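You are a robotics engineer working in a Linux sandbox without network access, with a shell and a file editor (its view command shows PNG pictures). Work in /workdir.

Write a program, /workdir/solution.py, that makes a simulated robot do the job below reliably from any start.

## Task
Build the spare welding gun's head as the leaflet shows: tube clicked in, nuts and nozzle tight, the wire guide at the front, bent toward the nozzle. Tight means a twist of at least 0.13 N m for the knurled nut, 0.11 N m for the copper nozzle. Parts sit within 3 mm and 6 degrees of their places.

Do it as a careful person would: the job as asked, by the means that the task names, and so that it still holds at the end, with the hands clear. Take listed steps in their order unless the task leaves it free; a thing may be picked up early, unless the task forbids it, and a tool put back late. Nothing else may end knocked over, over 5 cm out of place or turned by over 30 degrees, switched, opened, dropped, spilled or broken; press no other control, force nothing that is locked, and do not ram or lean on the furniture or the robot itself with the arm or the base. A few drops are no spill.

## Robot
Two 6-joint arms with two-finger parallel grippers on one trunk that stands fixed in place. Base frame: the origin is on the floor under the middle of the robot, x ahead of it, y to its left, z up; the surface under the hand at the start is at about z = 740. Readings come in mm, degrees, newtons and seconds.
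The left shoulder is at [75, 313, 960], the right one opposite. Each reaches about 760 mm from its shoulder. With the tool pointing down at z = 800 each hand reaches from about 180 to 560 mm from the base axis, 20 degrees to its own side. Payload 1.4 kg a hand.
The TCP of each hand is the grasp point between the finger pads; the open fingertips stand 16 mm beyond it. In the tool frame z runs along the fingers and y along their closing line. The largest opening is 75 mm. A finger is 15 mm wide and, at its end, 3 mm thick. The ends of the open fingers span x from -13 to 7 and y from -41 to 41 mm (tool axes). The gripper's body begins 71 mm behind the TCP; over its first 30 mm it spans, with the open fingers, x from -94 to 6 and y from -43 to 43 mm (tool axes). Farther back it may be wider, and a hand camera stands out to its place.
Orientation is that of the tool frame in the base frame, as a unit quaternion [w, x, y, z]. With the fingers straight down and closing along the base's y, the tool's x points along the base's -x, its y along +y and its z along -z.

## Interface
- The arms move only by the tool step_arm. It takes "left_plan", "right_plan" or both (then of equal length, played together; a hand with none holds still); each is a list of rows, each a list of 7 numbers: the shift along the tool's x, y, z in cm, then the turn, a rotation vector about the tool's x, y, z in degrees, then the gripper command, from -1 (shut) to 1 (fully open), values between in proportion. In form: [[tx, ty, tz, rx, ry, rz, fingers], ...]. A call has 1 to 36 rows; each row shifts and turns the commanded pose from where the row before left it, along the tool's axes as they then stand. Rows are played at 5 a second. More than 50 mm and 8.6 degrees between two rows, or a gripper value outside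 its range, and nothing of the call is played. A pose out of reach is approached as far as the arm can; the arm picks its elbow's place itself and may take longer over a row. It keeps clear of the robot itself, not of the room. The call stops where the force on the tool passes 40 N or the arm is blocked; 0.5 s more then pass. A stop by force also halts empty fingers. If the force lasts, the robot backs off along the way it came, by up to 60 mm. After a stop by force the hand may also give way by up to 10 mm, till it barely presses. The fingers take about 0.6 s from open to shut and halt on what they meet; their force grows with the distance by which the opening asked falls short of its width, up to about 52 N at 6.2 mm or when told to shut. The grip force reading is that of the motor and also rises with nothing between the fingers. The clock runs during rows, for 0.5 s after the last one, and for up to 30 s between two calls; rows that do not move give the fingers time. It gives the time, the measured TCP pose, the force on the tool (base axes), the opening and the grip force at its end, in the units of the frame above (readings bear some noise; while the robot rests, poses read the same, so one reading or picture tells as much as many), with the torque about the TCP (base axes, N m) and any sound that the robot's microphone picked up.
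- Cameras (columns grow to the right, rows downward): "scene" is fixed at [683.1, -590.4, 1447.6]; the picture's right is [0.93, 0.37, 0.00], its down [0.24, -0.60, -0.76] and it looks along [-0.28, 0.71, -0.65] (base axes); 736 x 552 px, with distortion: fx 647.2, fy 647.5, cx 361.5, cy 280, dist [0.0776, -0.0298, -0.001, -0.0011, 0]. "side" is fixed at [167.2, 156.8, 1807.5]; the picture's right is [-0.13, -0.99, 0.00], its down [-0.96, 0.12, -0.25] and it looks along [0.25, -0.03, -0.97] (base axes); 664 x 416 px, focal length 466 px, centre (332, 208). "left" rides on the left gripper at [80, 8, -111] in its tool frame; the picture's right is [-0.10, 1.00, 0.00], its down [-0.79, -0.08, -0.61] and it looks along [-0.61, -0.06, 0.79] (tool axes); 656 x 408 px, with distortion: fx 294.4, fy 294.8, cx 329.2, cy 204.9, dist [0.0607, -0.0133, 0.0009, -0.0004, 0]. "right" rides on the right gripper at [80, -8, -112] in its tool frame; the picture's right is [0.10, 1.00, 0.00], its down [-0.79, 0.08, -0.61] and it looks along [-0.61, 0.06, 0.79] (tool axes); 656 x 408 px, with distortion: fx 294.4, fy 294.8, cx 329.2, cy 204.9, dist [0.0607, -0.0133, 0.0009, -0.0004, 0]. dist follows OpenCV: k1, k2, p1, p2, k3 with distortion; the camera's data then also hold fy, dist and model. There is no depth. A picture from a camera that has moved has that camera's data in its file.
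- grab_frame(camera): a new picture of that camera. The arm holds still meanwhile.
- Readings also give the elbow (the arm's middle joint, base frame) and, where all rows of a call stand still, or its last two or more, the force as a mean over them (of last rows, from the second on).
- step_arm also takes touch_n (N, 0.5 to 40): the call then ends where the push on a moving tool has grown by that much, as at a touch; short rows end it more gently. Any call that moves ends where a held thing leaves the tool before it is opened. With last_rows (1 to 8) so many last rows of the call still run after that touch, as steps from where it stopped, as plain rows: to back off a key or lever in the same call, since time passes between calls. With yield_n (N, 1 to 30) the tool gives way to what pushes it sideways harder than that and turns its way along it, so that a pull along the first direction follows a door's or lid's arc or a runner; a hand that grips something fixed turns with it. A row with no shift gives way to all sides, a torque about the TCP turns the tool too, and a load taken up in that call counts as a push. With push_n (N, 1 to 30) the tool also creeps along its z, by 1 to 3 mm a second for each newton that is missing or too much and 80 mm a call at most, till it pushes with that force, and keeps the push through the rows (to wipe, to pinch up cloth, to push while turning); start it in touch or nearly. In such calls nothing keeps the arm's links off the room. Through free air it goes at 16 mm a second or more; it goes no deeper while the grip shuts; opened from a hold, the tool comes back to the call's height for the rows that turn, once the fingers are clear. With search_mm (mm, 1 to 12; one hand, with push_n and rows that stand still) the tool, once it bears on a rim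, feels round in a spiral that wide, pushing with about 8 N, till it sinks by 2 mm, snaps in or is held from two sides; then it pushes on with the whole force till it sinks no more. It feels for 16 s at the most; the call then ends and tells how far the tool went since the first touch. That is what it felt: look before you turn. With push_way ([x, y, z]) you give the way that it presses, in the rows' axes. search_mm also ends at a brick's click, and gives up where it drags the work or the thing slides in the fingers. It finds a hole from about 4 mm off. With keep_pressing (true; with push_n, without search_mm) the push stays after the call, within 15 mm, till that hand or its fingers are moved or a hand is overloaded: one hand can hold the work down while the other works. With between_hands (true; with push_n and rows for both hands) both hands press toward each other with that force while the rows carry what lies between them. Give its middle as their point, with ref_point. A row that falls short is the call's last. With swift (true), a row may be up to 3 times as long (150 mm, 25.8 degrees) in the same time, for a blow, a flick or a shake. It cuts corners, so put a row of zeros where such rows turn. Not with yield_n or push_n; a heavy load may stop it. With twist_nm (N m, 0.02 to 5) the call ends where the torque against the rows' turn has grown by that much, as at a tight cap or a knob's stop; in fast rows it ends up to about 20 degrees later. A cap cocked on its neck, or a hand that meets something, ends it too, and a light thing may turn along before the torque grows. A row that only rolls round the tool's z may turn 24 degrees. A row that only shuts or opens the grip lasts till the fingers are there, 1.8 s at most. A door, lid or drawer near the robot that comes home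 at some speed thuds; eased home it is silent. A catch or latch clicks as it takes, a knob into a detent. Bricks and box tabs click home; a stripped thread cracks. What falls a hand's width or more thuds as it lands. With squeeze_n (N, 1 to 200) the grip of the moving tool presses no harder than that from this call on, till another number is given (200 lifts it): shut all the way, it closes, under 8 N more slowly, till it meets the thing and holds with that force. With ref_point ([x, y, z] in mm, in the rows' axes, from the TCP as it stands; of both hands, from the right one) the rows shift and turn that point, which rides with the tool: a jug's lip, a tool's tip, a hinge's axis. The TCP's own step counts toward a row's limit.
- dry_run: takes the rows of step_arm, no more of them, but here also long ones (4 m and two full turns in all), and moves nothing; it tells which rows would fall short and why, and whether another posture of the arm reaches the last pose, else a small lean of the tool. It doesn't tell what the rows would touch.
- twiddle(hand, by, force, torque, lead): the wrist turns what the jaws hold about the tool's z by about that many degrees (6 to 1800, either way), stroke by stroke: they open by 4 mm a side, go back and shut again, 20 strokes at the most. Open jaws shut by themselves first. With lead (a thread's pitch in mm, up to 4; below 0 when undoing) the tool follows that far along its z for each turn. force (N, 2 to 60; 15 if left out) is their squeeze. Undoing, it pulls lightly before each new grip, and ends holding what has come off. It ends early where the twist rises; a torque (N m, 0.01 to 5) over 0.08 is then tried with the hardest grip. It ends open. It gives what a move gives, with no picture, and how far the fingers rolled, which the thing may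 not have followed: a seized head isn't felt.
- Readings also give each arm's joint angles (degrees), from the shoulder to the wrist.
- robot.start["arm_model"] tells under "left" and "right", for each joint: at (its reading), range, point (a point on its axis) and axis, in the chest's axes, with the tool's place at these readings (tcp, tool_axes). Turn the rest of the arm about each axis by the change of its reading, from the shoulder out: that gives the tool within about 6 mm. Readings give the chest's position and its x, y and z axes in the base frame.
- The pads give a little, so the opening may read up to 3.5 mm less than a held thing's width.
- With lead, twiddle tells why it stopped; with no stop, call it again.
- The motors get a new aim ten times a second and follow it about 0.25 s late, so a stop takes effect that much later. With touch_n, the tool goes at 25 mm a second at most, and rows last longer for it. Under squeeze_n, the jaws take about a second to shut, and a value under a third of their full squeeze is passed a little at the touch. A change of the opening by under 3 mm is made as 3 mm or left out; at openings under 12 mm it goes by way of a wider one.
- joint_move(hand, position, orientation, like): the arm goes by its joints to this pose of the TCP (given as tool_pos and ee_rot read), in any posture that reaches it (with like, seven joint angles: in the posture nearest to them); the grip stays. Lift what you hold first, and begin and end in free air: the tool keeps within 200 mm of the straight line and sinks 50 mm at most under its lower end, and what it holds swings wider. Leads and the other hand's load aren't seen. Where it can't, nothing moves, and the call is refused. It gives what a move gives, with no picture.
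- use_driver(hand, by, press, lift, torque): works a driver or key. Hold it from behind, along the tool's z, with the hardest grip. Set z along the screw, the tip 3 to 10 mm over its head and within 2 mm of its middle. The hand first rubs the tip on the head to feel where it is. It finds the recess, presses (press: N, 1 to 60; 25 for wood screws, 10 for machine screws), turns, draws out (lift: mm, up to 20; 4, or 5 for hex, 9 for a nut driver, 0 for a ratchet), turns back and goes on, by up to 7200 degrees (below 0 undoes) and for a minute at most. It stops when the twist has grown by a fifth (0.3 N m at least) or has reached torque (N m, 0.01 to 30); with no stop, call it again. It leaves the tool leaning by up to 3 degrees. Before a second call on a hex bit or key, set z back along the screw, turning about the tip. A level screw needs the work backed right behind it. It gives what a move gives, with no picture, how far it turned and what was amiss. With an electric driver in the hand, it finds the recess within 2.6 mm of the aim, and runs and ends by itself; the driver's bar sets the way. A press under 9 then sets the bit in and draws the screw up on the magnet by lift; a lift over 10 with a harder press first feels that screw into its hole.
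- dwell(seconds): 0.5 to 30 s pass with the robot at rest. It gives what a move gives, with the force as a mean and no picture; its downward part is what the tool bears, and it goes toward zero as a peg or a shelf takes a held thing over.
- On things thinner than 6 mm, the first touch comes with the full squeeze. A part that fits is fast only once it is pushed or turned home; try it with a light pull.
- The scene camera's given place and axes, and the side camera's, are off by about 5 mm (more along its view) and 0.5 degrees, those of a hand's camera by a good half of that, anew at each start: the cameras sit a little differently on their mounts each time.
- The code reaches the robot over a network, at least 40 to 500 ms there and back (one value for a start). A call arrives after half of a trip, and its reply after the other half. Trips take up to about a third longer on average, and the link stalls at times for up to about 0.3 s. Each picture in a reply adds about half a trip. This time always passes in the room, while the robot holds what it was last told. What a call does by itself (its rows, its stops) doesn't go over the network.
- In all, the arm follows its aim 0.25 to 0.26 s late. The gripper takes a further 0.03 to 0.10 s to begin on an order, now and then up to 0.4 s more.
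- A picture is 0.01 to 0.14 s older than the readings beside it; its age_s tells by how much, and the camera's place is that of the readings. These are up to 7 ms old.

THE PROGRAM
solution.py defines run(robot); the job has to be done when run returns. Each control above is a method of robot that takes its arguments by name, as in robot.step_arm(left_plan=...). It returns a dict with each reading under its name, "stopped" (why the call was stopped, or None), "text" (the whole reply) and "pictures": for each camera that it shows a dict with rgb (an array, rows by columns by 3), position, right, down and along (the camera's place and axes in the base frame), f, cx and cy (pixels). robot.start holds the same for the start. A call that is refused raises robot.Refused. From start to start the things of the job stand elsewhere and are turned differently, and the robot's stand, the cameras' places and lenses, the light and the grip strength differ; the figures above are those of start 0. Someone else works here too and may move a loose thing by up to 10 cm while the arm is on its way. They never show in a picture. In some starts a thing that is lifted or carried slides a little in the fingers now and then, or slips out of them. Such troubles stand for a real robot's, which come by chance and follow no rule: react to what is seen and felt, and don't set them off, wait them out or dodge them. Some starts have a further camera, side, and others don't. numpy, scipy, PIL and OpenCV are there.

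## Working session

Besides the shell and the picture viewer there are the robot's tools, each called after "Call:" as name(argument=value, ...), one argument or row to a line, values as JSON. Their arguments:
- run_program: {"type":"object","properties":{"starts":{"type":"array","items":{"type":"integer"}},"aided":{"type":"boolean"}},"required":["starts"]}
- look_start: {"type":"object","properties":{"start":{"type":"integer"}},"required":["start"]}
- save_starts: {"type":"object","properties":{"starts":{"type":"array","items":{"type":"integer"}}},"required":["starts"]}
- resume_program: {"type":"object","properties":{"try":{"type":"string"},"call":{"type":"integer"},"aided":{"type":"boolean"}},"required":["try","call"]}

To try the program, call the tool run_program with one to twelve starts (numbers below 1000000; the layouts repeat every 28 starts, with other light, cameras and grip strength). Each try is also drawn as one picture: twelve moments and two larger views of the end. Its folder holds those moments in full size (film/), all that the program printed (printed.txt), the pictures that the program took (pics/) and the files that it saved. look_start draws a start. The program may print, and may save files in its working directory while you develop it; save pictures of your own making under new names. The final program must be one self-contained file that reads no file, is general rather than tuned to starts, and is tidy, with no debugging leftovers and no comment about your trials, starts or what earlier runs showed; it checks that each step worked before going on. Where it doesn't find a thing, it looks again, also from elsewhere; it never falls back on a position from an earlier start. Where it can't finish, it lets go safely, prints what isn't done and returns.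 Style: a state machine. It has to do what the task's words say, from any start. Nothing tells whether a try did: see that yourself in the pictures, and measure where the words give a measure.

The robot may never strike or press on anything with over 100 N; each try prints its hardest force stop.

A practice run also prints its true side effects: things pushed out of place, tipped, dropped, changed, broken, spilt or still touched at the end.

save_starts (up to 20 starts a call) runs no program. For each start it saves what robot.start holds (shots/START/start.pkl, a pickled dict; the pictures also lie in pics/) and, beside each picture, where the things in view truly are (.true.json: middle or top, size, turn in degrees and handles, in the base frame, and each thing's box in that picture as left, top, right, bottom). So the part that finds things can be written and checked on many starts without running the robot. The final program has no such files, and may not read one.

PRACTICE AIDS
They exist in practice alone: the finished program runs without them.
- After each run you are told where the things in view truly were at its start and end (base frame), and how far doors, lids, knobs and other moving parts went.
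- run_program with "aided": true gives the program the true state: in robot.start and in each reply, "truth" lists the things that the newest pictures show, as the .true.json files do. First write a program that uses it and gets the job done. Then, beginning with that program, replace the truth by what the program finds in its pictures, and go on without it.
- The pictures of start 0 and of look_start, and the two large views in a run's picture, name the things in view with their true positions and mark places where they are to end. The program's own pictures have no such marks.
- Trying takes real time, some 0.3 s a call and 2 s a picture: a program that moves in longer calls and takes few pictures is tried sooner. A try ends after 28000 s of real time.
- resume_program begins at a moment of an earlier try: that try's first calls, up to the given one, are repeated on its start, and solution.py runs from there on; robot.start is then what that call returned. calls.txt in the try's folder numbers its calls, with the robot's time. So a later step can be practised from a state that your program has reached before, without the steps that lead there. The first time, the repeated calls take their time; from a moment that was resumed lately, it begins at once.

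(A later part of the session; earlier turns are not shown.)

Call:
run_program(
  starts=[1,4,22,2,5,9,11,15],
  aided=true,
)

```text
start 1: the program ran to its end; ended at 654 s after 437 calls; force stops 0; side effects: none; picture: runs/043_start1/film.png
truly, at the start (base frame, mm): collimator lens middle [435.0, 195.0, 746.0], turned -94.0 degrees; focus lens middle [666.0, -38.0, 746.0], turned 112.0 degrees; seal frame middle [532.0, 402.0, 744.0], turned -131.0 degrees; cover glass middle [629.0, 257.0, 746.0], turned 87.0 degrees; front plate middle [543.0, 229.0, 752.0], turned -6.0 degrees; guide arm middle [512.0, -112.0, 746.0], turned -154.0 degrees; wire guide middle [611.0, -232.0, 800.0], turned -90.0 degrees; knurled nut middle [450.0, 61.0, 750.0], turned -111.0 degrees; knurled nut middle [446.0, -146.0, 750.0], turned -128.0 degrees; scale tube middle [533.0, -232.0, 783.0], turned -90.0 degrees; copper nozzle middle [409.0, -197.0, 758.0], turned -119.0 degrees; blue work t-shirt middle [546.0, -609.0, 777.0], its own corners (two of the hem, then the upper outer ends) [[447.0, -649.0, 742.0], [540.0, -575.0, 743.0], [455.0, -495.0, 741.0], [498.0, -665.0, 741.0]], the middle of its top edge [653.0, -506.0, 742.0], 14% lying open
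truly, at the end (base frame, mm): collimator lens middle [548.0, 18.0, 828.0], turned -89.0 degrees; focus lens middle [548.0, 18.0, 840.0], turned 90.0 degrees; seal frame middle [548.0, 18.0, 850.0], turned 90.0 degrees; cover glass middle [548.0, 18.0, 861.0], turned 90.0 degrees; front plate middle [548.0, 18.0, 879.0], turned 90.0 degrees; guide arm middle [531.0, 17.0, 885.0], turned -90.0 degrees; wire guide middle [519.0, 18.0, 925.0], turned -90.0 degrees; knurled nut middle [548.0, -8.0, 894.0], turned -138.0 degrees; knurled nut middle [548.0, 44.0, 894.0], turned -137.0 degrees; scale tube middle [547.0, 18.0, 909.0], turned -90.0 degrees; copper nozzle middle [547.0, 18.0, 958.0], turned 175.0 degrees; blue work t-shirt middle [546.0, -609.0, 777.0], its own corners (two of the hem, then the upper outer ends) [[447.0, -649.0, 742.0], [540.0, -575.0, 743.0], [455.0, -495.0, 741.0], [498.0, -665.0, 741.0]], the middle of its top edge [653.0, -506.0, 742.0], 14% lying open
end: calls 437 t=654.1 real=1131 todo 0

start 4: the program ran to its end; ended at 643 s after 385 calls; force stops 0; side effects: none; picture: runs/043_start4/film.png
truly, at the start (base frame, mm): collimator lens middle [347.0, 443.0, 746.0], turned 79.0 degrees; focus lens middle [199.0, 435.0, 746.0], turned -129.0 degrees; seal frame middle [490.0, 395.0, 744.0], turned 157.0 degrees; cover glass middle [195.0, 580.0, 746.0], turned 153.0 degrees; front plate middle [576.0, 309.0, 752.0], turned 152.0 degrees; guide arm middle [439.0, 125.0, 746.0], turned 139.0 degrees; wire guide middle [632.0, 162.0, 800.0], turned -45.0 degrees; knurled nut middle [230.0, 296.0, 750.0], turned -50.0 degrees; knurled nut middle [321.0, 257.0, 750.0], turned 81.0 degrees; scale tube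 middle [576.0, 107.0, 783.0], turned -45.0 degrees; copper nozzle middle [579.0, 29.0, 758.0], turned -36.0 degrees; gun leaflet middle [625.0, 516.0, 873.0], turned -47.0 degrees
truly, at the end (base frame, mm): collimator lens middle [410.0, 295.0, 828.0], turned -45.0 degrees; focus lens middle [410.0, 294.0, 840.0], turned 135.0 degrees; seal frame middle [411.0, 294.0, 850.0], turned 135.0 degrees; cover glass middle [411.0, 294.0, 861.0], turned 135.0 degrees; front plate middle [410.0, 294.0, 879.0], turned 135.0 degrees; guide arm middle [399.0, 282.0, 885.0], turned -45.0 degrees; wire guide middle [390.0, 273.0, 925.0], turned -46.0 degrees; knurled nut middle [429.0, 276.0, 894.0], turned -90.0 degrees; knurled nut middle [392.0, 313.0, 894.0], turned 58.0 degrees; scale tube middle [410.0, 294.0, 909.0], turned -91.0 degrees; copper nozzle middle [410.0, 294.0, 958.0], turned -63.0 degrees; gun leaflet middle [625.0, 516.0, 873.0], turned -47.0 degrees
end: calls 385 t=643.2 real=1125 todo 0

start 22: the program ran to its end; ended at 748 s after 442 calls; force stops 0; side effects: none; picture: runs/043_start22/film.png
truly, at the start (base frame, mm): collimator lens middle [618.0, 471.0, 746.0], turned -141.0 degrees; focus lens middle [664.0, 334.0, 746.0], turned 78.0 degrees; seal frame middle [335.0, 247.0, 744.0], turned 14.0 degrees; cover glass middle [361.0, 415.0, 746.0], turned -114.0 degrees; front plate middle [528.0, 355.0, 752.0], turned 96.0 degrees; guide arm middle [530.0, -16.0, 746.0], turned 168.0 degrees; wire guide middle [561.0, -132.0, 800.0], turned -90.0 degrees; knurled nut middle [299.0, 55.0, 750.0], turned 110.0 degrees; knurled nut middle [452.0, 214.0, 750.0], turned -50.0 degrees; scale tube middle [483.0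, -132.0, 783.0], turned -90.0 degrees; copper nozzle middle [428.0, -109.0, 758.0], turned -85.0 degrees; blue work t-shirt middle [496.0, -508.0, 777.0], its own corners (two of the hem, then the upper outer ends) [[398.0, -548.0, 742.0], [491.0, -475.0, 743.0], [405.0, -395.0, 741.0], [448.0, -565.0, 741.0]], the middle of its top edge [603.0, -406.0, 742.0], 14% lying open
truly, at the end (base frame, mm): collimator lens middle [498.0, 118.0, 828.0], turned 90.0 degrees; focus lens middle [498.0, 118.0, 840.0], turned 90.0 degrees; seal frame middle [498.0, 118.0, 850.0], turned 90.0 degrees; cover glass middle [498.0, 118.0, 861.0], turned -90.0 degrees; front plate middle [498.0, 118.0, 879.0], turned -90.0 degrees; guide arm middle [481.0, 118.0, 885.0], turned -90.0 degrees; wire guide middle [468.0, 118.0, 925.0], turned -90.0 degrees; knurled nut middle [498.0, 144.0, 894.0], turned -54.0 degrees; knurled nut middle [498.0, 92.0, 894.0], turned -164.0 degrees; scale tube middle [498.0, 118.0, 909.0], turned -106.0 degrees; copper nozzle middle [497.0, 118.0, 958.0], turned -80.0 degrees; blue work t-shirt middle [496.0, -508.0, 777.0], its own corners (two of the hem, then the upper outer ends) [[398.0, -548.0, 742.0], [491.0, -475.0, 743.0], [405.0, -395.0, 741.0], [448.0, -565.0, 741.0]], the middle of its top edge [603.0, -406.0, 742.0], 14% lying open
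end: calls 442 t=748.0 real=1213 todo 0

start 2: the program ran to its end; ended at 704 s after 450 calls; force stops 0; side effects: none; picture: runs/043_start2/film.png
truly, at the start (base frame, mm): collimator lens middle [597.0, 242.0, 746.0], turned -99.0 degrees; focus lens middle [413.0, 352.0, 746.0], turned -126.0 degrees; seal frame middle [384.0, 52.0, 744.0], turned -17.0 degrees; cover glass middle [604.0, 412.0, 746.0], turned -39.0 degrees; front plate middle [443.0, 186.0, 752.0], turned 17.0 degrees; guide arm middle [610.0, -74.0, 746.0], turned -4.0 degrees; wire guide middle [561.0, -182.0, 800.0], turned -90.0 degrees; knurled nut middle [405.0, 112.0, 750.0], turned -115.0 degrees; knurled nut middle [357.0, -43.0, 750.0], turned 37.0 degrees; scale tube middle [483.0, -182.0, 783.0], turned -90.0 degrees; copper nozzle middle [377.0, -142.0, 758.0], turned -87.0 degrees
truly, at the end (base frame, mm): collimator lens middle [498.0, 67.0, 828.0], turned -90.0 degrees; focus lens middle [499.0, 68.0, 840.0], turned -90.0 degrees; seal frame middle [498.0, 68.0, 850.0], turned -90.0 degrees; cover glass middle [498.0, 68.0, 861.0], turned -90.0 degrees; front plate middle [498.0, 68.0, 879.0], turned -90.0 degrees; guide arm middle [481.0, 67.0, 885.0], turned -90.0 degrees; wire guide middle [469.0, 67.0, 925.0], turned -90.0 degrees; knurled nut middle [498.0, 42.0, 894.0], turned 109.0 degrees; knurled nut middle [498.0, 94.0, 894.0], turned 60.0 degrees; scale tube middle [498.0, 68.0, 909.0], turned -1.0 degrees; copper nozzle middle [497.0, 68.0, 958.0], turned -65.0 degrees; blue work t-shirt middle [496.0, -559.0, 777.0], its own corners (two of the hem, then the upper outer ends) [[397.0, -599.0, 742.0], [490.0, -525.0, 743.0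], [405.0, -445.0, 741.0], [448.0, -615.0, 741.0]], the middle of its top edge [603.0, -456.0, 742.0], 14% lying open
end: calls 450 t=704.1 real=1304 todo 0

start 5: the program ran to its end; ended at 862 s after 574 calls; force stops 0; side effects: none; picture: runs/043_start5/film.png
truly, at the start (base frame, mm): collimator lens middle [394.0, 271.0, 746.0], turned 42.0 degrees; focus lens middle [529.0, 127.0, 746.0], turned -175.0 degrees; seal frame middle [455.0, 168.0, 744.0], turned -88.0 degrees; cover glass middle [633.0, 105.0, 746.0], turned 79.0 degrees; front plate middle [651.0, 200.0, 752.0], turned -21.0 degrees; guide arm middle [399.0, 34.0, 746.0], turned 51.0 degrees; wire guide middle [561.0, -332.0, 800.0], turned -90.0 degrees; knurled nut middle [314.0, -47.0, 750.0], turned -62.0 degrees; knurled nut middle [370.0, -36.0, 750.0], turned 99.0 degrees; scale tube middle [483.0, -332.0, 783.0], turned -90.0 degrees; copper nozzle middle [417.0, -204.0, 749.0], turned 41.0 degrees
truly, at the end (base frame, mm): collimator lens middle [498.0, -83.0, 828.0], turned -90.0 degrees; focus lens middle [498.0, -83.0, 840.0], turned -90.0 degrees; seal frame middle [498.0, -82.0, 850.0], turned -90.0 degrees; cover glass middle [497.0, -82.0, 861.0], turned 90.0 degrees; front plate middle [497.0, -82.0, 879.0], turned -90.0 degrees; guide arm middle [481.0, -83.0, 885.0], turned -90.0 degrees; wire guide middle [469.0, -83.0, 925.0], turned -90.0 degrees; knurled nut middle [498.0, -56.0, 894.0], turned -119.0 degrees; knurled nut middle [498.0, -108.0, 894.0], turned 44.0 degrees; scale tube middle [497.0, -82.0, 909.0], turned -89.0 degrees; copper nozzle middle [497.0, -82.0, 958.0], turned 176.0 degrees
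[439] Trouble in fit: the copper nozzle does not go on.
end: calls 574 t=861.8 real=1564 todo 0

start 9: the program ran to its end; ended at 819 s after 340 calls; force stops 0; side effects: none; picture: runs/043_start9/film.png
truly, at the start (base frame, mm): collimator lens middle [442.0, 306.0, 746.0], turned -104.0 degrees; focus lens middle [327.0, -54.0, 746.0], turned 52.0 degrees; seal frame middle [502.0, 104.0, 744.0], turned -160.0 degrees; cover glass middle [316.0, 125.0, 746.0], turned -42.0 degrees; front plate middle [339.0, 247.0, 752.0], turned 53.0 degrees; guide arm middle [412.0, -457.0, 746.0], turned 104.0 degrees; wire guide middle [561.0, -332.0, 800.0], turned -90.0 degrees; knurled nut middle [393.0, -43.0, 750.0], turned -77.0 degrees; knurled nut middle [426.0, -163.0, 750.0], turned 62.0 degrees; scale tube middle [483.0, -332.0, 783.0], turned -90.0 degrees; copper nozzle middle [373.0, -228.0, 758.0], turned -89.0 degrees
truly, at the end (base frame, mm): collimator lens middle [498.0, -83.0, 828.0], turned 90.0 degrees; focus lens middle [498.0, -82.0, 840.0], turned 90.0 degrees; seal frame middle [498.0, -82.0, 850.0], turned -90.0 degrees; cover glass middle [349.0, -133.0, 746.0], turned 110.0 degrees; front plate middle [339.0, 247.0, 752.0], turned 53.0 degrees; guide arm middle [412.0, -457.0, 746.0], turned 104.0 degrees; wire guide middle [561.0, -332.0, 800.0], turned -90.0 degrees; knurled nut middle [393.0, -43.0, 750.0], turned -77.0 degrees; knurled nut middle [426.0, -163.0, 750.0], turned 62.0 degrees; scale tube middle [483.0, -332.0, 783.0], turned -90.0 degrees; copper nozzle middle [373.0, -228.0, 758.0], turned -89.0 degrees
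[170] Trouble in fit: the cover glass sticks on its way down.
[224] Trouble in fit: the cover glass sticks on its way down.
[278] Trouble in fit: the cover glass sticks on its way down.
[333] Trouble in fit: the cover glass sticks on its way down.
end: calls 340 t=818.6 real=1197 todo 8

start 11: the program ran to its end; ended at 1245 s after 911 calls; force stops 0; side effects: none; picture: runs/043_start11/film.png
truly, at the start (base frame, mm): collimator lens middle [653.0, -18.0, 746.0], turned 64.0 degrees; focus lens middle [568.0, 278.0, 746.0], turned 32.0 degrees; seal frame middle [355.0, 5.0, 744.0], turned 109.0 degrees; cover glass middle [447.0, 303.0, 746.0], turned 73.0 degrees; front plate middle [441.0, 147.0, 752.0], turned -169.0 degrees; guide arm middle [499.0, -72.0, 746.0], turned -125.0 degrees; wire guide middle [611.0, -182.0, 800.0], turned -90.0 degrees; knurled nut middle [532.0, 173.0, 750.0], turned -68.0 degrees; knurled nut middle [420.0, -24.0, 750.0], turned -116.0 degrees; scale tube middle [533.0, -182.0, 783.0], turned -90.0 degrees; copper nozzle middle [330.0, -111.0, 758.0], turned -102.0 degrees
truly, at the end (base frame, mm): collimator lens middle [548.0, 67.0, 828.0], turned 90.0 degrees; focus lens middle [548.0, 67.0, 840.0], turned 90.0 degrees; seal frame middle [548.0, 67.0, 850.0], turned 90.0 degrees; cover glass middle [549.0, 67.0, 861.0], turned 90.0 degrees; front plate middle [548.0, 68.0, 879.0], turned -90.0 degrees; guide arm middle [533.0, 67.0, 885.0], turned -90.0 degrees; wire guide middle [611.0, -182.0, 800.0], turned -90.0 degrees; knurled nut middle [548.0, 42.0, 894.0], turned -78.0 degrees; knurled nut middle [548.0, 94.0, 894.0], turned -144.0 degrees; scale tube middle [548.0, 68.0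, 909.0], turned -104.0 degrees; copper nozzle middle [398.0, 135.0, 758.0], turned 158.0 degrees; blue work t-shirt middle [546.0, -559.0, 777.0], its own corners (two of the hem, then the upper outer ends) [[447.0, -599.0, 742.0], [540.0, -525.0, 743.0], [455.0, -445.0, 741.0], [498.0, -615.0, 741.0]], the middle of its top edge [653.0, -456.0, 742.0], 14% lying open
[433] Trouble in fit: the guide arm does not go on.
[566] Trouble in fit: the copper nozzle does not go on.
[689] Trouble in fit: the copper nozzle does not go on.
[810] Trouble in fit: the copper nozzle does not go on.
[903] Trouble in fit: the copper nozzle does not go on.
end: calls 911 t=1245.1 real=2724 todo 2

start 15: the program ran to its end; ended at 1471 s after 929 calls; force stops 0; side effects: none; picture: runs/043_start15/film.png
truly, at the start (base frame, mm): collimator lens middle [614.0, 137.0, 746.0], turned 175.0 degrees; focus lens middle [416.0, 412.0, 746.0], turned 67.0 degrees; seal frame middle [393.0, 197.0, 744.0], turned -130.0 degrees; cover glass middle [518.0, 264.0, 746.0], turned 67.0 degrees; front plate middle [574.0, -5.0, 752.0], turned -36.0 degrees; guide arm middle [448.0, -243.0, 746.0], turned 145.0 degrees; wire guide middle [561.0, -132.0, 800.0], turned -90.0 degrees; knurled nut middle [305.0, 71.0, 750.0], turned -107.0 degrees; knurled nut middle [347.0, -4.0, 750.0], turned -134.0 degrees; scale tube middle [483.0, -132.0, 783.0], turned -90.0 degrees; copper nozzle middle [346.0, -96.0, 758.0], turned -64.0 degrees; blue work t-shirt middle [496.0, -509.0, 777.0], its own corners (two of the hem, then the upper outer ends) [[397.0, -549.0, 742.0], [490.0, -475.0, 743.0], [405.0, -395.0, 741.0], [448.0, -565.0, 741.0]], the middle of its top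 edge [603.0, -406.0, 742.0], 14% lying open
truly, at the end (base frame, mm): collimator lens middle [498.0, 117.0, 828.0], turned 90.0 degrees; focus lens middle [499.0, 118.0, 840.0], turned 90.0 degrees; seal frame middle [498.0, 118.0, 850.0], turned -90.0 degrees; cover glass middle [499.0, 118.0, 861.0], turned 90.0 degrees; front plate middle [498.0, 118.0, 879.0], turned -90.0 degrees; guide arm middle [482.0, 118.0, 885.0], turned -93.0 degrees; wire guide middle [561.0, -132.0, 800.0], turned -90.0 degrees; knurled nut middle [487.0, -74.0, 750.0], turned -2.0 degrees; knurled nut middle [498.0, 144.0, 894.0], turned 141.0 degrees; scale tube middle [498.0, 118.0, 909.0], turned -86.0 degrees; copper nozzle middle [365.0, 173.0, 758.0], turned 158.0 degrees; blue work t-shirt middle [496.0, -509.0, 777.0], its own corners (two of the hem, then the upper outer ends) [[397.0, -549.0, 742.0], [490.0, -475.0, 743.0], [405.0, -395.0, 741.0], [448.0, -565.0, 741.0]], the middle of its top edge [603.0, -406.0, 742.0], 14% lying open
[124] Trouble in fit: the cover glass slipped out of the fingers.
[237] Trouble in check: the knurled nut does not sit in its place.
[242] Trouble in approach: the knurled nut is not where it was.
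[287] Trouble in take: the guide arm slipped out of the fingers.
[441] Trouble in fit: the guide arm does not go on.
[587] Trouble in fit: the copper nozzle does not go on.
[712] Trouble in fit: the copper nozzle does not go on.
[806] Trouble in fit: the copper nozzle does not go on.
[921] Trouble in fit: the copper nozzle does not go on.
end: calls 929 t=1470.5 real=2914 todo 2
```

```bash
cd /workdir; sed -n '/checkpoint 3 /,/TROUBLE/p' runs/043_start9/trace.txt | cut -c1-200 | head -50
```

```text
== checkpoint 3 call 120 t=190.4 real=233
[120] t=190 NEXT_PART cover glass
[120] t=190 PLAN cover glass
  right width 40 open 58 skew 0.0 tilt 20->20 tcp [3.6 0.0 21.7] FIT at [-206.9 -182.5 -0.0] lean 0
[120] t=190 APPROACH cover glass
   v35 cove q0.85 c0.79 n110; fron q0.80 c0.96 n152
[122] t=198 TAKE cover glass
  [125] glance tool-in-goal [-1.9 -0.6 -18.6 0.0 -0.0 0.3] goal moved [-0.1 -0.1 -0.0] v36 cove q0.82 c0.80 n110
[131] t=207 FIT cover glass
  [135] hover  off [0.8 -2.0 1.8] rot [-0.1 -1.2 0.1] lead [0.5 2.6 2.8] F [1.1 0.2 -0.6] v38 cove q0.78 c0.80 n92 [496.0, -82.0, 898.0] yaw -90.0 tilt 1 z [892.0, 905.0]
  [137] hover  off [0.3 -0.8 1.8] rot [-0.2 -0.4 -0.2] lead [0.3 3.0 4.2] F [0.2 1.0 -0.8] v39 cove q0.73 c0.80 n92 [497.0, -81.0, 898.0] yaw -90.0 tilt 2 z [891.0, 906.0]
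  [139] land   off [0.3 1.1 -2.3] rot [0.4 0.0 -0.2] lead [0.2 1.5 -1.2] F [-0.4 0.1 1.0] 
  [141] hover  off [0.8 -0.6 -0.1] rot [-0.3 -0.5 -0.2] lead [0.2 2.5 6.3] F [2.1 0.5 -1.1] v40 cove q0.78 c0.80 n92 [497.0, -82.0, 897.0] yaw -90.0 tilt 2 z [889.0, 904.0]
  [143] hover  off [-0.3 0.0 3.3] rot [-0.2 0.1 -0.1] lead [0.7 2.1 5.7] F [2.8 0.9 -0.9] v41 cove q0.77 c0.80 n92 [498.0, -81.0, 900.0] yaw -90.0 tilt 3 z [892.0, 908.0]
  [145] land   off [0.5 1.0 -4.6] rot [0.1 0.1 -0.2] lead [-0.1 1.5 2.4] F [0.4 0.3 -1.5] 
  [146] lower  off [-1.1 -1.0 5.4] rot [3.1 -2.2 -0.1] lead [-4.5 -1.8 0.5] F [1.3 -2.1 1.8] 
  [147] lower  off [-0.7 -0.2 18.7] rot [0.9 1.4 -0.2] lead [0.6 3.3 -12.8] F [-3.1 -1.8 4.5] 
  [148] lower  off [-1.8 0.6 17.3] rot [-4.4 -2.7 0.8] lead [-3.9 7.5 -11.5] F [-3.6 -3.1 3.2] 
  [149] lower  off [0.4 0.4 20.9] rot [5.7 6.3 1.1] lead [4.8 -2.5 -14.6] F [-2.4 0.4 3.2] 
  [150] lower  off [0.5 1.0 20.6] rot [-4.1 6.1 1.3] lead [5.0 7.3 -14.5] F [-9.5 -0.4 2.9] 
  [151] lower  off [-1.6 -0.0 17.4] rot [4.8 -1.9 0.2] lead [-4.6 -2.6 -11.6] F [-1.8 -3.5 4.4] 
  [152] lower  off [-1.9 0.7 17.6] rot [-5.0 -2.0 0.5] lead [-4.1 7.1 -11.8] F [-4.8 -4.1 2.1] 
  [153] lower  off [0.5 0.6 20.9] rot [5.8 6.0 1.2] lead [4.8 -2.7 -14.7] F [-2.4 -1.3 3.1] 
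  [154] lower  off [0.7 1.2 21.1] rot [-3.9 5.9 1.3] lead [4.9 7.2 -15.1] F [-3.5 -1.0 1.8] 
  [155] lower  off [-1.6 -0.0 17.6] rot [4.8 -1.9 0.4] lead [-4.6 -2.6 -11.8] F [-3.4 -4.3 3.0] 
  [156] lower  off [-1.9 0.5 17.1] rot [-5.1 -2.3 0.5] lead [-4.0 7.1 -11.3] F [-10.4 -4.2 2.2] 
  [157] lower  off [0.9 0.5 20.6] rot [5.7 6.3 1.1] lead [4.3 -2.7 -14.4] F [-2.4 -0.6 4.9] 
  [158] lower  off [0.5 1.0 20.5] rot [-3.9 6.2 1.3] lead [4.9 7.3 -14.4] F [-4.3 -1.4 4.1] 
  [159] lower  off [-1.4 -0.1 17.4] rot [5.0 -1.9 0.3] lead [-4.8 -2.5 -11.6] F [-4.0 -4.3 2.1] 
  [160] lower  off [-2.1 0.4 17.2] rot [-4.8 -2.1 0.9] lead [-3.9 7.4 -11.5] F [-10.3 -3.6 1.3] 
  [161] lower  off [0.5 0.6 20.8] rot [5.8 6.0 1.2] lead [4.8 -2.7 -14.6] F [-2.3 0.5 3.0] 
  [162] lower  off [0.9 1.4 20.7] rot [-4.1 6.0 1.4] lead [4.6 6.8 -14.6] F [-8.0 -1.1 3.2] 
  [163] lower  off [-1.6 -0.1 17.1] rot [4.8 -1.8 0.4] lead [-4.7 -2.5 -11.3] F [-2.7 -3.9 2.8] 
  [164] lower  off [-1.9 0.6 17.4] rot [-4.7 -2.2 0.6] lead [-4.0 7.3 -11.7] F [-4.5 -3.9 2.1] 
  [165] lower  off [0.2 0.5 20.6] rot [5.9 5.9 1.1] lead [5.1 -2.6 -14.5] F [-2.5 -1.2 3.2] 
  [166] lower  off [0.8 1.0 20.6] rot [-4.0 6.2 1.4] lead [4.6 7.3 -14.6] F [-9.0 -1.9 3.5] 
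  [167] lower  off [-1.4 -0.2 17.1] rot [5.1 -1.9 0.5] lead [-4.8 -2.3 -11.3] F [-6.5 -3.8 2.5] 
  [168] lower  off [-2.1 0.3 17.2] rot [-4.8 -1.9 0.7] lead [-3.9 7.5 -11.5] F [-5.7 -3.9 1.5] 
  [169] lower  off [0.4 0.2 21.0] rot [6.2 6.4 1.2] lead [4.7 -2.1 -14.8] F [-3.4 -0.8 2.2] 
[170] TROUBLE the cover glass sticks on its way down v41 gun q0.86 c0.88 n83; cove q0.77 c0.80 n92
```

```bash
cd /workdir; sed -n '/checkpoint 9 /,/TROUBLE/p' runs/043_start11/trace.txt | cut -c1-210 | head -44; grep -A1 "PLAN copper" runs/043_start*/trace.txt | grep width | cut -c1-170
```

```text
== checkpoint 9 call 479 t=646.3 real=1201
[479] t=646 NEXT_PART copper nozzle
[479] t=646 PLAN copper nozzle
  left width 22 open 40 skew 0 tilt 36->35 tcp [-4.9 -8.5 19.0] FIT at [177.9 -218.4 0.3] lean 0
[479] t=646 APPROACH copper nozzle
   v152 gun q0.78 c0.82 n97; copp q0.82 c0.97 n87
[481] t=652 TAKE copper nozzle
  [484] glance tool-in-goal [-7.8 0.7 -15.6 -0.2 0.8 0.3] goal moved [-0.0 0.0 0.0] v153 gun q0.83 c0.80 n65; copp q0.80 c0.95 n88
[490] t=660 FIT copper nozzle
  [494] hover  off [-2.2 -0.6 1.8] rot [0.1 -0.1 -0.4] lead [2.1 0.6 1.5] F [3.3 -1.9 1.4] v155 copp q0.78 c0.85 n54 [551.0, 68.0, 962.0] yaw -97.0 tilt 1 z [944.0, 980.0]
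  [496] hover  off [-0.7 -1.3 4.0] rot [0.3 -0.2 0.0] lead [2.4 1.1 0.3] F [7.8 -3.1 2.9] v156 copp q0.78 c0.85 n54 [551.0, 66.0, 964.0] yaw -97.0 tilt 1 z [945.0, 982.0]
  [498] hover  off [-0.2 -0.1 1.8] rot [-0.6 0.3 -0.1] lead [2.6 1.3 3.0] F [3.8 -1.3 1.5] v157 copp q0.80 c0.88 n51 [552.0, 66.0, 962.0] yaw -97.0 tilt 2 z [943.0, 980.0]
  [499] land   off [0.6 1.6 1.9] rot [0.4 -0.2 0.0] lead [2.0 -0.6 -4.1] F [8.4 -3.1 4.5] 
  [501] hover  off [-0.1 0.1 5.4] rot [0.1 -0.0 -0.1] lead [2.0 0.9 -0.8] F [3.3 -0.5 1.4] v158 copp q0.78 c0.85 n53 [553.0, 65.0, 965.0] yaw -97.0 tilt 2 z [947.0, 984.0]
  [502] land   off [1.2 1.6 1.4] rot [0.7 -0.4 -0.1] lead [1.5 -0.6 -7.2] F [1.9 0.8 3.8] 
  [504] hover  off [0.7 -0.6 3.5] rot [-0.1 -0.1 -0.1] lead [2.7 1.2 1.1] F [0.7 -1.3 -0.8] v159 copp q0.78 c0.85 n54 [552.0, 65.0, 963.0] yaw -97.0 tilt 2 z [945.0, 982.0]
  [505] land   off [2.3 1.7 1.8] rot [0.6 -0.4 -0.1] lead [1.6 -0.5 -5.7] F [2.3 -0.6 2.7] 
  [507] hover  off [-1.1 1.4 2.0] rot [-0.3 -0.3 -0.1] lead [2.6 0.2 2.4] F [3.1 -1.3 0.7] v160 copp q0.82 c0.86 n52 [554.0, 66.0, 962.0] yaw -97.0 tilt 2 z [943.0, 980.0]
  [508] land   off [-0.8 1.7 1.8] rot [0.3 -0.5 -0.3] lead [2.6 -0.2 -4.3] F [2.1 -0.1 3.2] 
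  [510] hover  off [-0.1 -0.5 2.2] rot [-0.3 -0.4 -0.1] lead [2.3 0.3 2.4] F [2.9 -0.2 1.2] v161 copp q0.81 c0.85 n52 [552.0, 65.0, 962.0] yaw -97.0 tilt 2 z [944.0, 980.0]
  [511] land   off [0.4 0.3 1.7] rot [0.3 -0.5 -0.3] lead [2.3 -0.9 -4.4] F [2.7 -0.5 4.3] 
  [513] hover  off [0.5 0.9 2.0] rot [-0.3 -0.3 -0.2] lead [3.3 0.7 2.5] F [-3.9 2.2 -0.9] v162 copp q0.81 c0.87 n53 [553.0, 65.0, 962.0] yaw -97.0 tilt 2 z [944.0, 980.0]
  [514] land   off [1.5 2.1 1.9] rot [0.4 -0.6 -0.1] lead [1.8 -0.2 -4.4] F [3.4 -1.2 3.7] 
  [516] hover  off [-0.9 0.2 1.9] rot [-0.2 -0.2 -0.1] lead [1.8 0.4 2.6] F [-1.5 1.5 0.3] v163 copp q0.84 c0.87 n53 [553.0, 66.0, 962.0] yaw -97.0 tilt 2 z [943.0, 980.0]
  [517] land   off [-0.4 0.9 1.9] rot [0.5 -0.5 -0.2] lead [1.6 -0.3 -4.2] F [1.3 -0.2 3.0] 
  [519] hover  off [0.9 -0.3 2.1] rot [-0.3 -0.4 -0.1] lead [2.0 0.6 2.0] F [2.1 -1.4 2.5] v164 copp q0.82 c0.87 n52 [552.0, 64.0, 962.0] yaw -97.0 tilt 2 z [944.0, 980.0]
  [520] land   off [1.4 0.6 1.4] rot [0.3 -0.7 -0.1] lead [2.3 -0.5 -3.9] F [0.9 0.2 1.7] 
  [522] hover  off [1.6 0.1 2.5] rot [-0.4 -0.2 -0.1] lead [3.1 0.8 1.9] F [2.4 0.7 0.9] v165 copp q0.83 c0.87 n52 [553.0, 64.0, 962.0] yaw -97.0 tilt 2 z [944.0, 981.0]
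  [523] land   off [2.9 1.8 1.5] rot [0.6 -0.6 -0.2] lead [2.3 -0.9 -4.4] F [0.7 -0.4 3.3] 
  [525] hover  off [-2.1 0.7 2.2] rot [-0.3 -0.3 -0.1] lead [2.8 1.2 2.0] F [8.0 -2.9 3.0] v166 copp q0.83 c0.84 n53 [553.0, 67.0, 962.0] yaw -97.0 tilt 2 z [943.0, 980.0]
  [527] hover  off [-1.5 1.5 4.4] rot [-0.1 -0.3 -0.2] lead [2.6 1.4 1.6] F [-1.6 1.3 -0.1] v167 copp q0.80 c0.87 n55 [554.0, 67.0, 964.0] yaw -97.0 tilt 2 z [946.0, 983.0]
  [528] land   off [-0.6 3.6 1.7] rot [0.7 -0.4 -0.0] lead [1.7 -0.7 -5.4] F [1.5 -0.5 2.8] 
  [530] hover  off [-0.7 -1.4 2.0] rot [-0.3 0.2 -0.1] lead [3.3 0.3 3.1] F [8.4 -3.0 3.2] v168 copp q0.81 c0.88 n53 [551.0, 66.0, 962.0] yaw -97.0 tilt 2 z [943.0, 980.0]
  [532] hover  off [1.1 -2.8 2.3] rot [-0.4 0.2 -0.2] lead [2.2 0.9 4.4] F [1.8 -0.7 0.8] v169 copp q0.80 c0.86 n51 [549.0, 64.0, 962.0] yaw -97.0 tilt 2 z [944.0, 981.0]
  [534] hover  off [0.9 -2.6 2.5] rot [-0.1 0.0 0.1] lead [1.9 0.7 5.4] F [2.4 -0.5 0.1] v170 copp q0.82 c0.87 n53 [550.0, 64.0, 962.0] yaw -97.0 tilt 2 z [944.0, 981.0]
  [535] land   off [1.2 -1.8 1.7] rot [0.5 -0.4 0.2] lead [1.3 0.5 -1.1] F [1.5 -0.6 2.3] 
  [537] hover  off [1.4 1.9 5.8] rot [0.2 -0.2 0.2] lead [2.8 1.0 2.4] F [2.8 -0.8 1.5] v171 copp q0.81 c0.87 n54 [554.0, 64.0, 966.0] yaw -96.0 tilt 2 z [947.0, 984.0]
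  [538] land   off [2.9 3.0 1.8] rot [1.0 -0.5 0.2] lead [1.2 -0.1 -4.5] F [1.2 -0.4 3.4] 
  [540] hover  off [-2.4 -0.3 3.8] rot [0.1 -0.1 0.2] lead [2.0 0.4 3.1] F [8.2 -2.1 2.4] v172 copp q0.81 c0.84 n52 [552.0, 68.0, 963.0] yaw -96.0 tilt 2 z [945.0, 982.0]
  [541] land   off [-1.1 1.2 1.0] rot [0.7 -0.3 0.2] lead [1.4 -0.6 -1.7] F [2.3 -0.7 2.8] 
  [543] hover  off [2.7 -0.7 6.2] rot [0.3 -0.4 0.1] lead [2.8 0.6 2.8] F [1.9 -0.4 0.4] v173 copp q0.80 c0.86 n54 [551.0, 63.0, 966.0] yaw -97.0 tilt 2 z [948.0, 985.0]
  [545] hover  off [1.4 -1.8 5.6] rot [0.3 -0.3 0.1] lead [2.5 1.2 1.6] F [1.3 -0.3 0.8] v174 copp q0.78 c0.84 n54 [551.0, 64.0, 965.0] yaw -97.0 tilt 2 z [947.0, 984.0]
  [546] land   off [3.3 0.5 1.7] rot [1.0 -0.4 0.1] lead [1.7 -0.5 -5.0] F [-1.6 1.0 1.8] 
  [548] hover  off [-1.0 3.0 6.7] rot [0.4 -0.2 0.0] lead [2.6 0.4 0.5] F [0.9 0.5 0.0] v175 copp q0.79 c0.84 n54 [555.0, 66.0, 967.0] yaw -97.0 tilt 2 z [948.0, 985.0]
runs/043_start1/trace.txt-  right width 22 open 40 skew 0 tilt 40->40 tcp [11.8 -0.0 18.6] FIT at [215.0 -139.1 0.2] lean 0
runs/043_start11/trace.txt-  left width 22 open 40 skew 0 tilt 36->35 tcp [-4.9 -8.5 19.0] FIT at [177.9 -218.4 0.3] lean 0
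runs/043_start11/trace.txt-  left width 22 open 40 skew 0 tilt 32->32 tcp [10.2 -0.0 19.5] FIT at [-70.0 -150.0 0.5] lean 0
runs/043_start11/trace.txt-  left width 22 open 40 skew 0 tilt 32->32 tcp [-7.2 7.2 19.5] FIT at [-70.0 -150.0 0.0] lean 0
runs/043_start11/trace.txt-  left width 22 open 40 skew 0 tilt 32->32 tcp [-0.0 -10.2 19.5] FIT at [-70.0 -150.0 0.0] lean 0
runs/043_start15/trace.txt-  left width 22 open 40 skew 0 tilt 24->24 tcp [-7.2 -4.2 20.8] FIT at [213.9 -152.0 0.2] lean 0
runs/043_start15/trace.txt-  left width 22 open 40 skew 0 tilt 24->24 tcp [-7.2 -4.2 20.8] FIT at [-55.0 -135.0 0.1] lean 0
runs/043_start15/trace.txt-  left width 22 open 40 skew 0 tilt 24->24 tcp [-8.1 -2.2 20.8] FIT at [-55.0 -135.0 0.1] lean 0
runs/043_start15/trace.txt-  left width 22 open 40 skew 0 tilt 24->24 tcp [-2.2 8.1 20.8] FIT at [-55.0 -135.0 0.1] lean 0
runs/043_start2/trace.txt-  left width 22 open 40 skew 0 tilt 28->28 tcp [-9.0 -2.4 20.2] FIT at [210.4 -120.9 0.1] lean 0
runs/043_start22/trace.txt-  left width 22 open 40 skew 0 tilt 28->28 tcp [-6.6 -6.6 20.2] FIT at [226.5 -70.8 0.1] lean 0
runs/043_start4/trace.txt-  left width 22 open 40 skew 0 tilt 28->28 tcp [-9.0 -2.4 20.2] FIT at [307.5 -67.7 0.2] lean 0
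runs/043_start5/trace.txt-  right width 22 open 40 skew 0 tilt 12->12 tcp [0.0 7.7 0.3] STAGE [-85.0 -120.0] at [133.3 -93.3 14.8] lean 108
runs/043_start5/trace.txt-  left width 22 open 40 skew 0 tilt 28->80 tcp [0.0 10.2 6.8] FIT at [-85.0 -120.0 14.7] lean 108
runs/043_start5/trace.txt-  left width 22 open 40 skew 0 tilt 28->80 tcp [0.0 7.2 6.2] FIT at [-85.0 -120.0 14.7] lean 108
```

```bash
cd /workdir; wc -l src/*.py; ls dev; ls runs | tail -20; cat dev/mk.sh
```

```text
  162 src/a_geometry.py
  333 src/b_shapes.py
  164 src/c_vision.py
  311 src/d_world.py
  273 src/e_motion.py
  210 src/f_parts.py
  184 src/g_looking.py
  231 src/h_hands.py
  197 src/i_job.py
 2065 total
a1.py
a2.py
a3.py
base.py
c1.py
c2.py
c3.py
c4.py
c5.py
c6.py
c7.py
devtail.py
e1.py
e2.py
e3.py
f1.py
f2.py
fr1.py
fr2.py
full.py
g1.py
g2.py
g3.py
g4.py
g5.py
g6.py
g7.py
geo.py
k1.py
k2.py
k3.py
k4.py
kinfit.py
kp.py
l1.py
l2.py
l3.py
ledge.py
lf.py
lg.py
lib.py
mk.sh
mock.py
n1.py
n2.py
n3.py
n4.py
n5.py
n6.py
noscrew.py
p1.py
p2.py
p3.py
rob.py
s1.py
short.py
show.py
t1.py
t2.py
t3.py
vis0.py
w1.py
w2.py
w3.py
w4.py
x1.py
x2.py
x3.py
x4.py
x5.py
x6.py
x7.py
y1.py
y2.py
y3.py
y4.py
y5.py
y6.py
037_start0
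037_start14
037_start3
037_start4
038_start0
039_start0
040_start0
041_start0
042_start1
042_start22
042_start4
042_start7
043_start1
043_start11
043_start15
043_start2
043_start22
043_start4
043_start5
043_start9
#!/bin/bash
# mk.sh [tail.py]: solution.py = src/*.py + devtail + tail
cd /workdir; cat src/*.py ${1:+dev/devtail.py dev/$1} > solution.py; python -c "import ast;ast.parse(open('solution.py').read())" && wc -l solution.py
```

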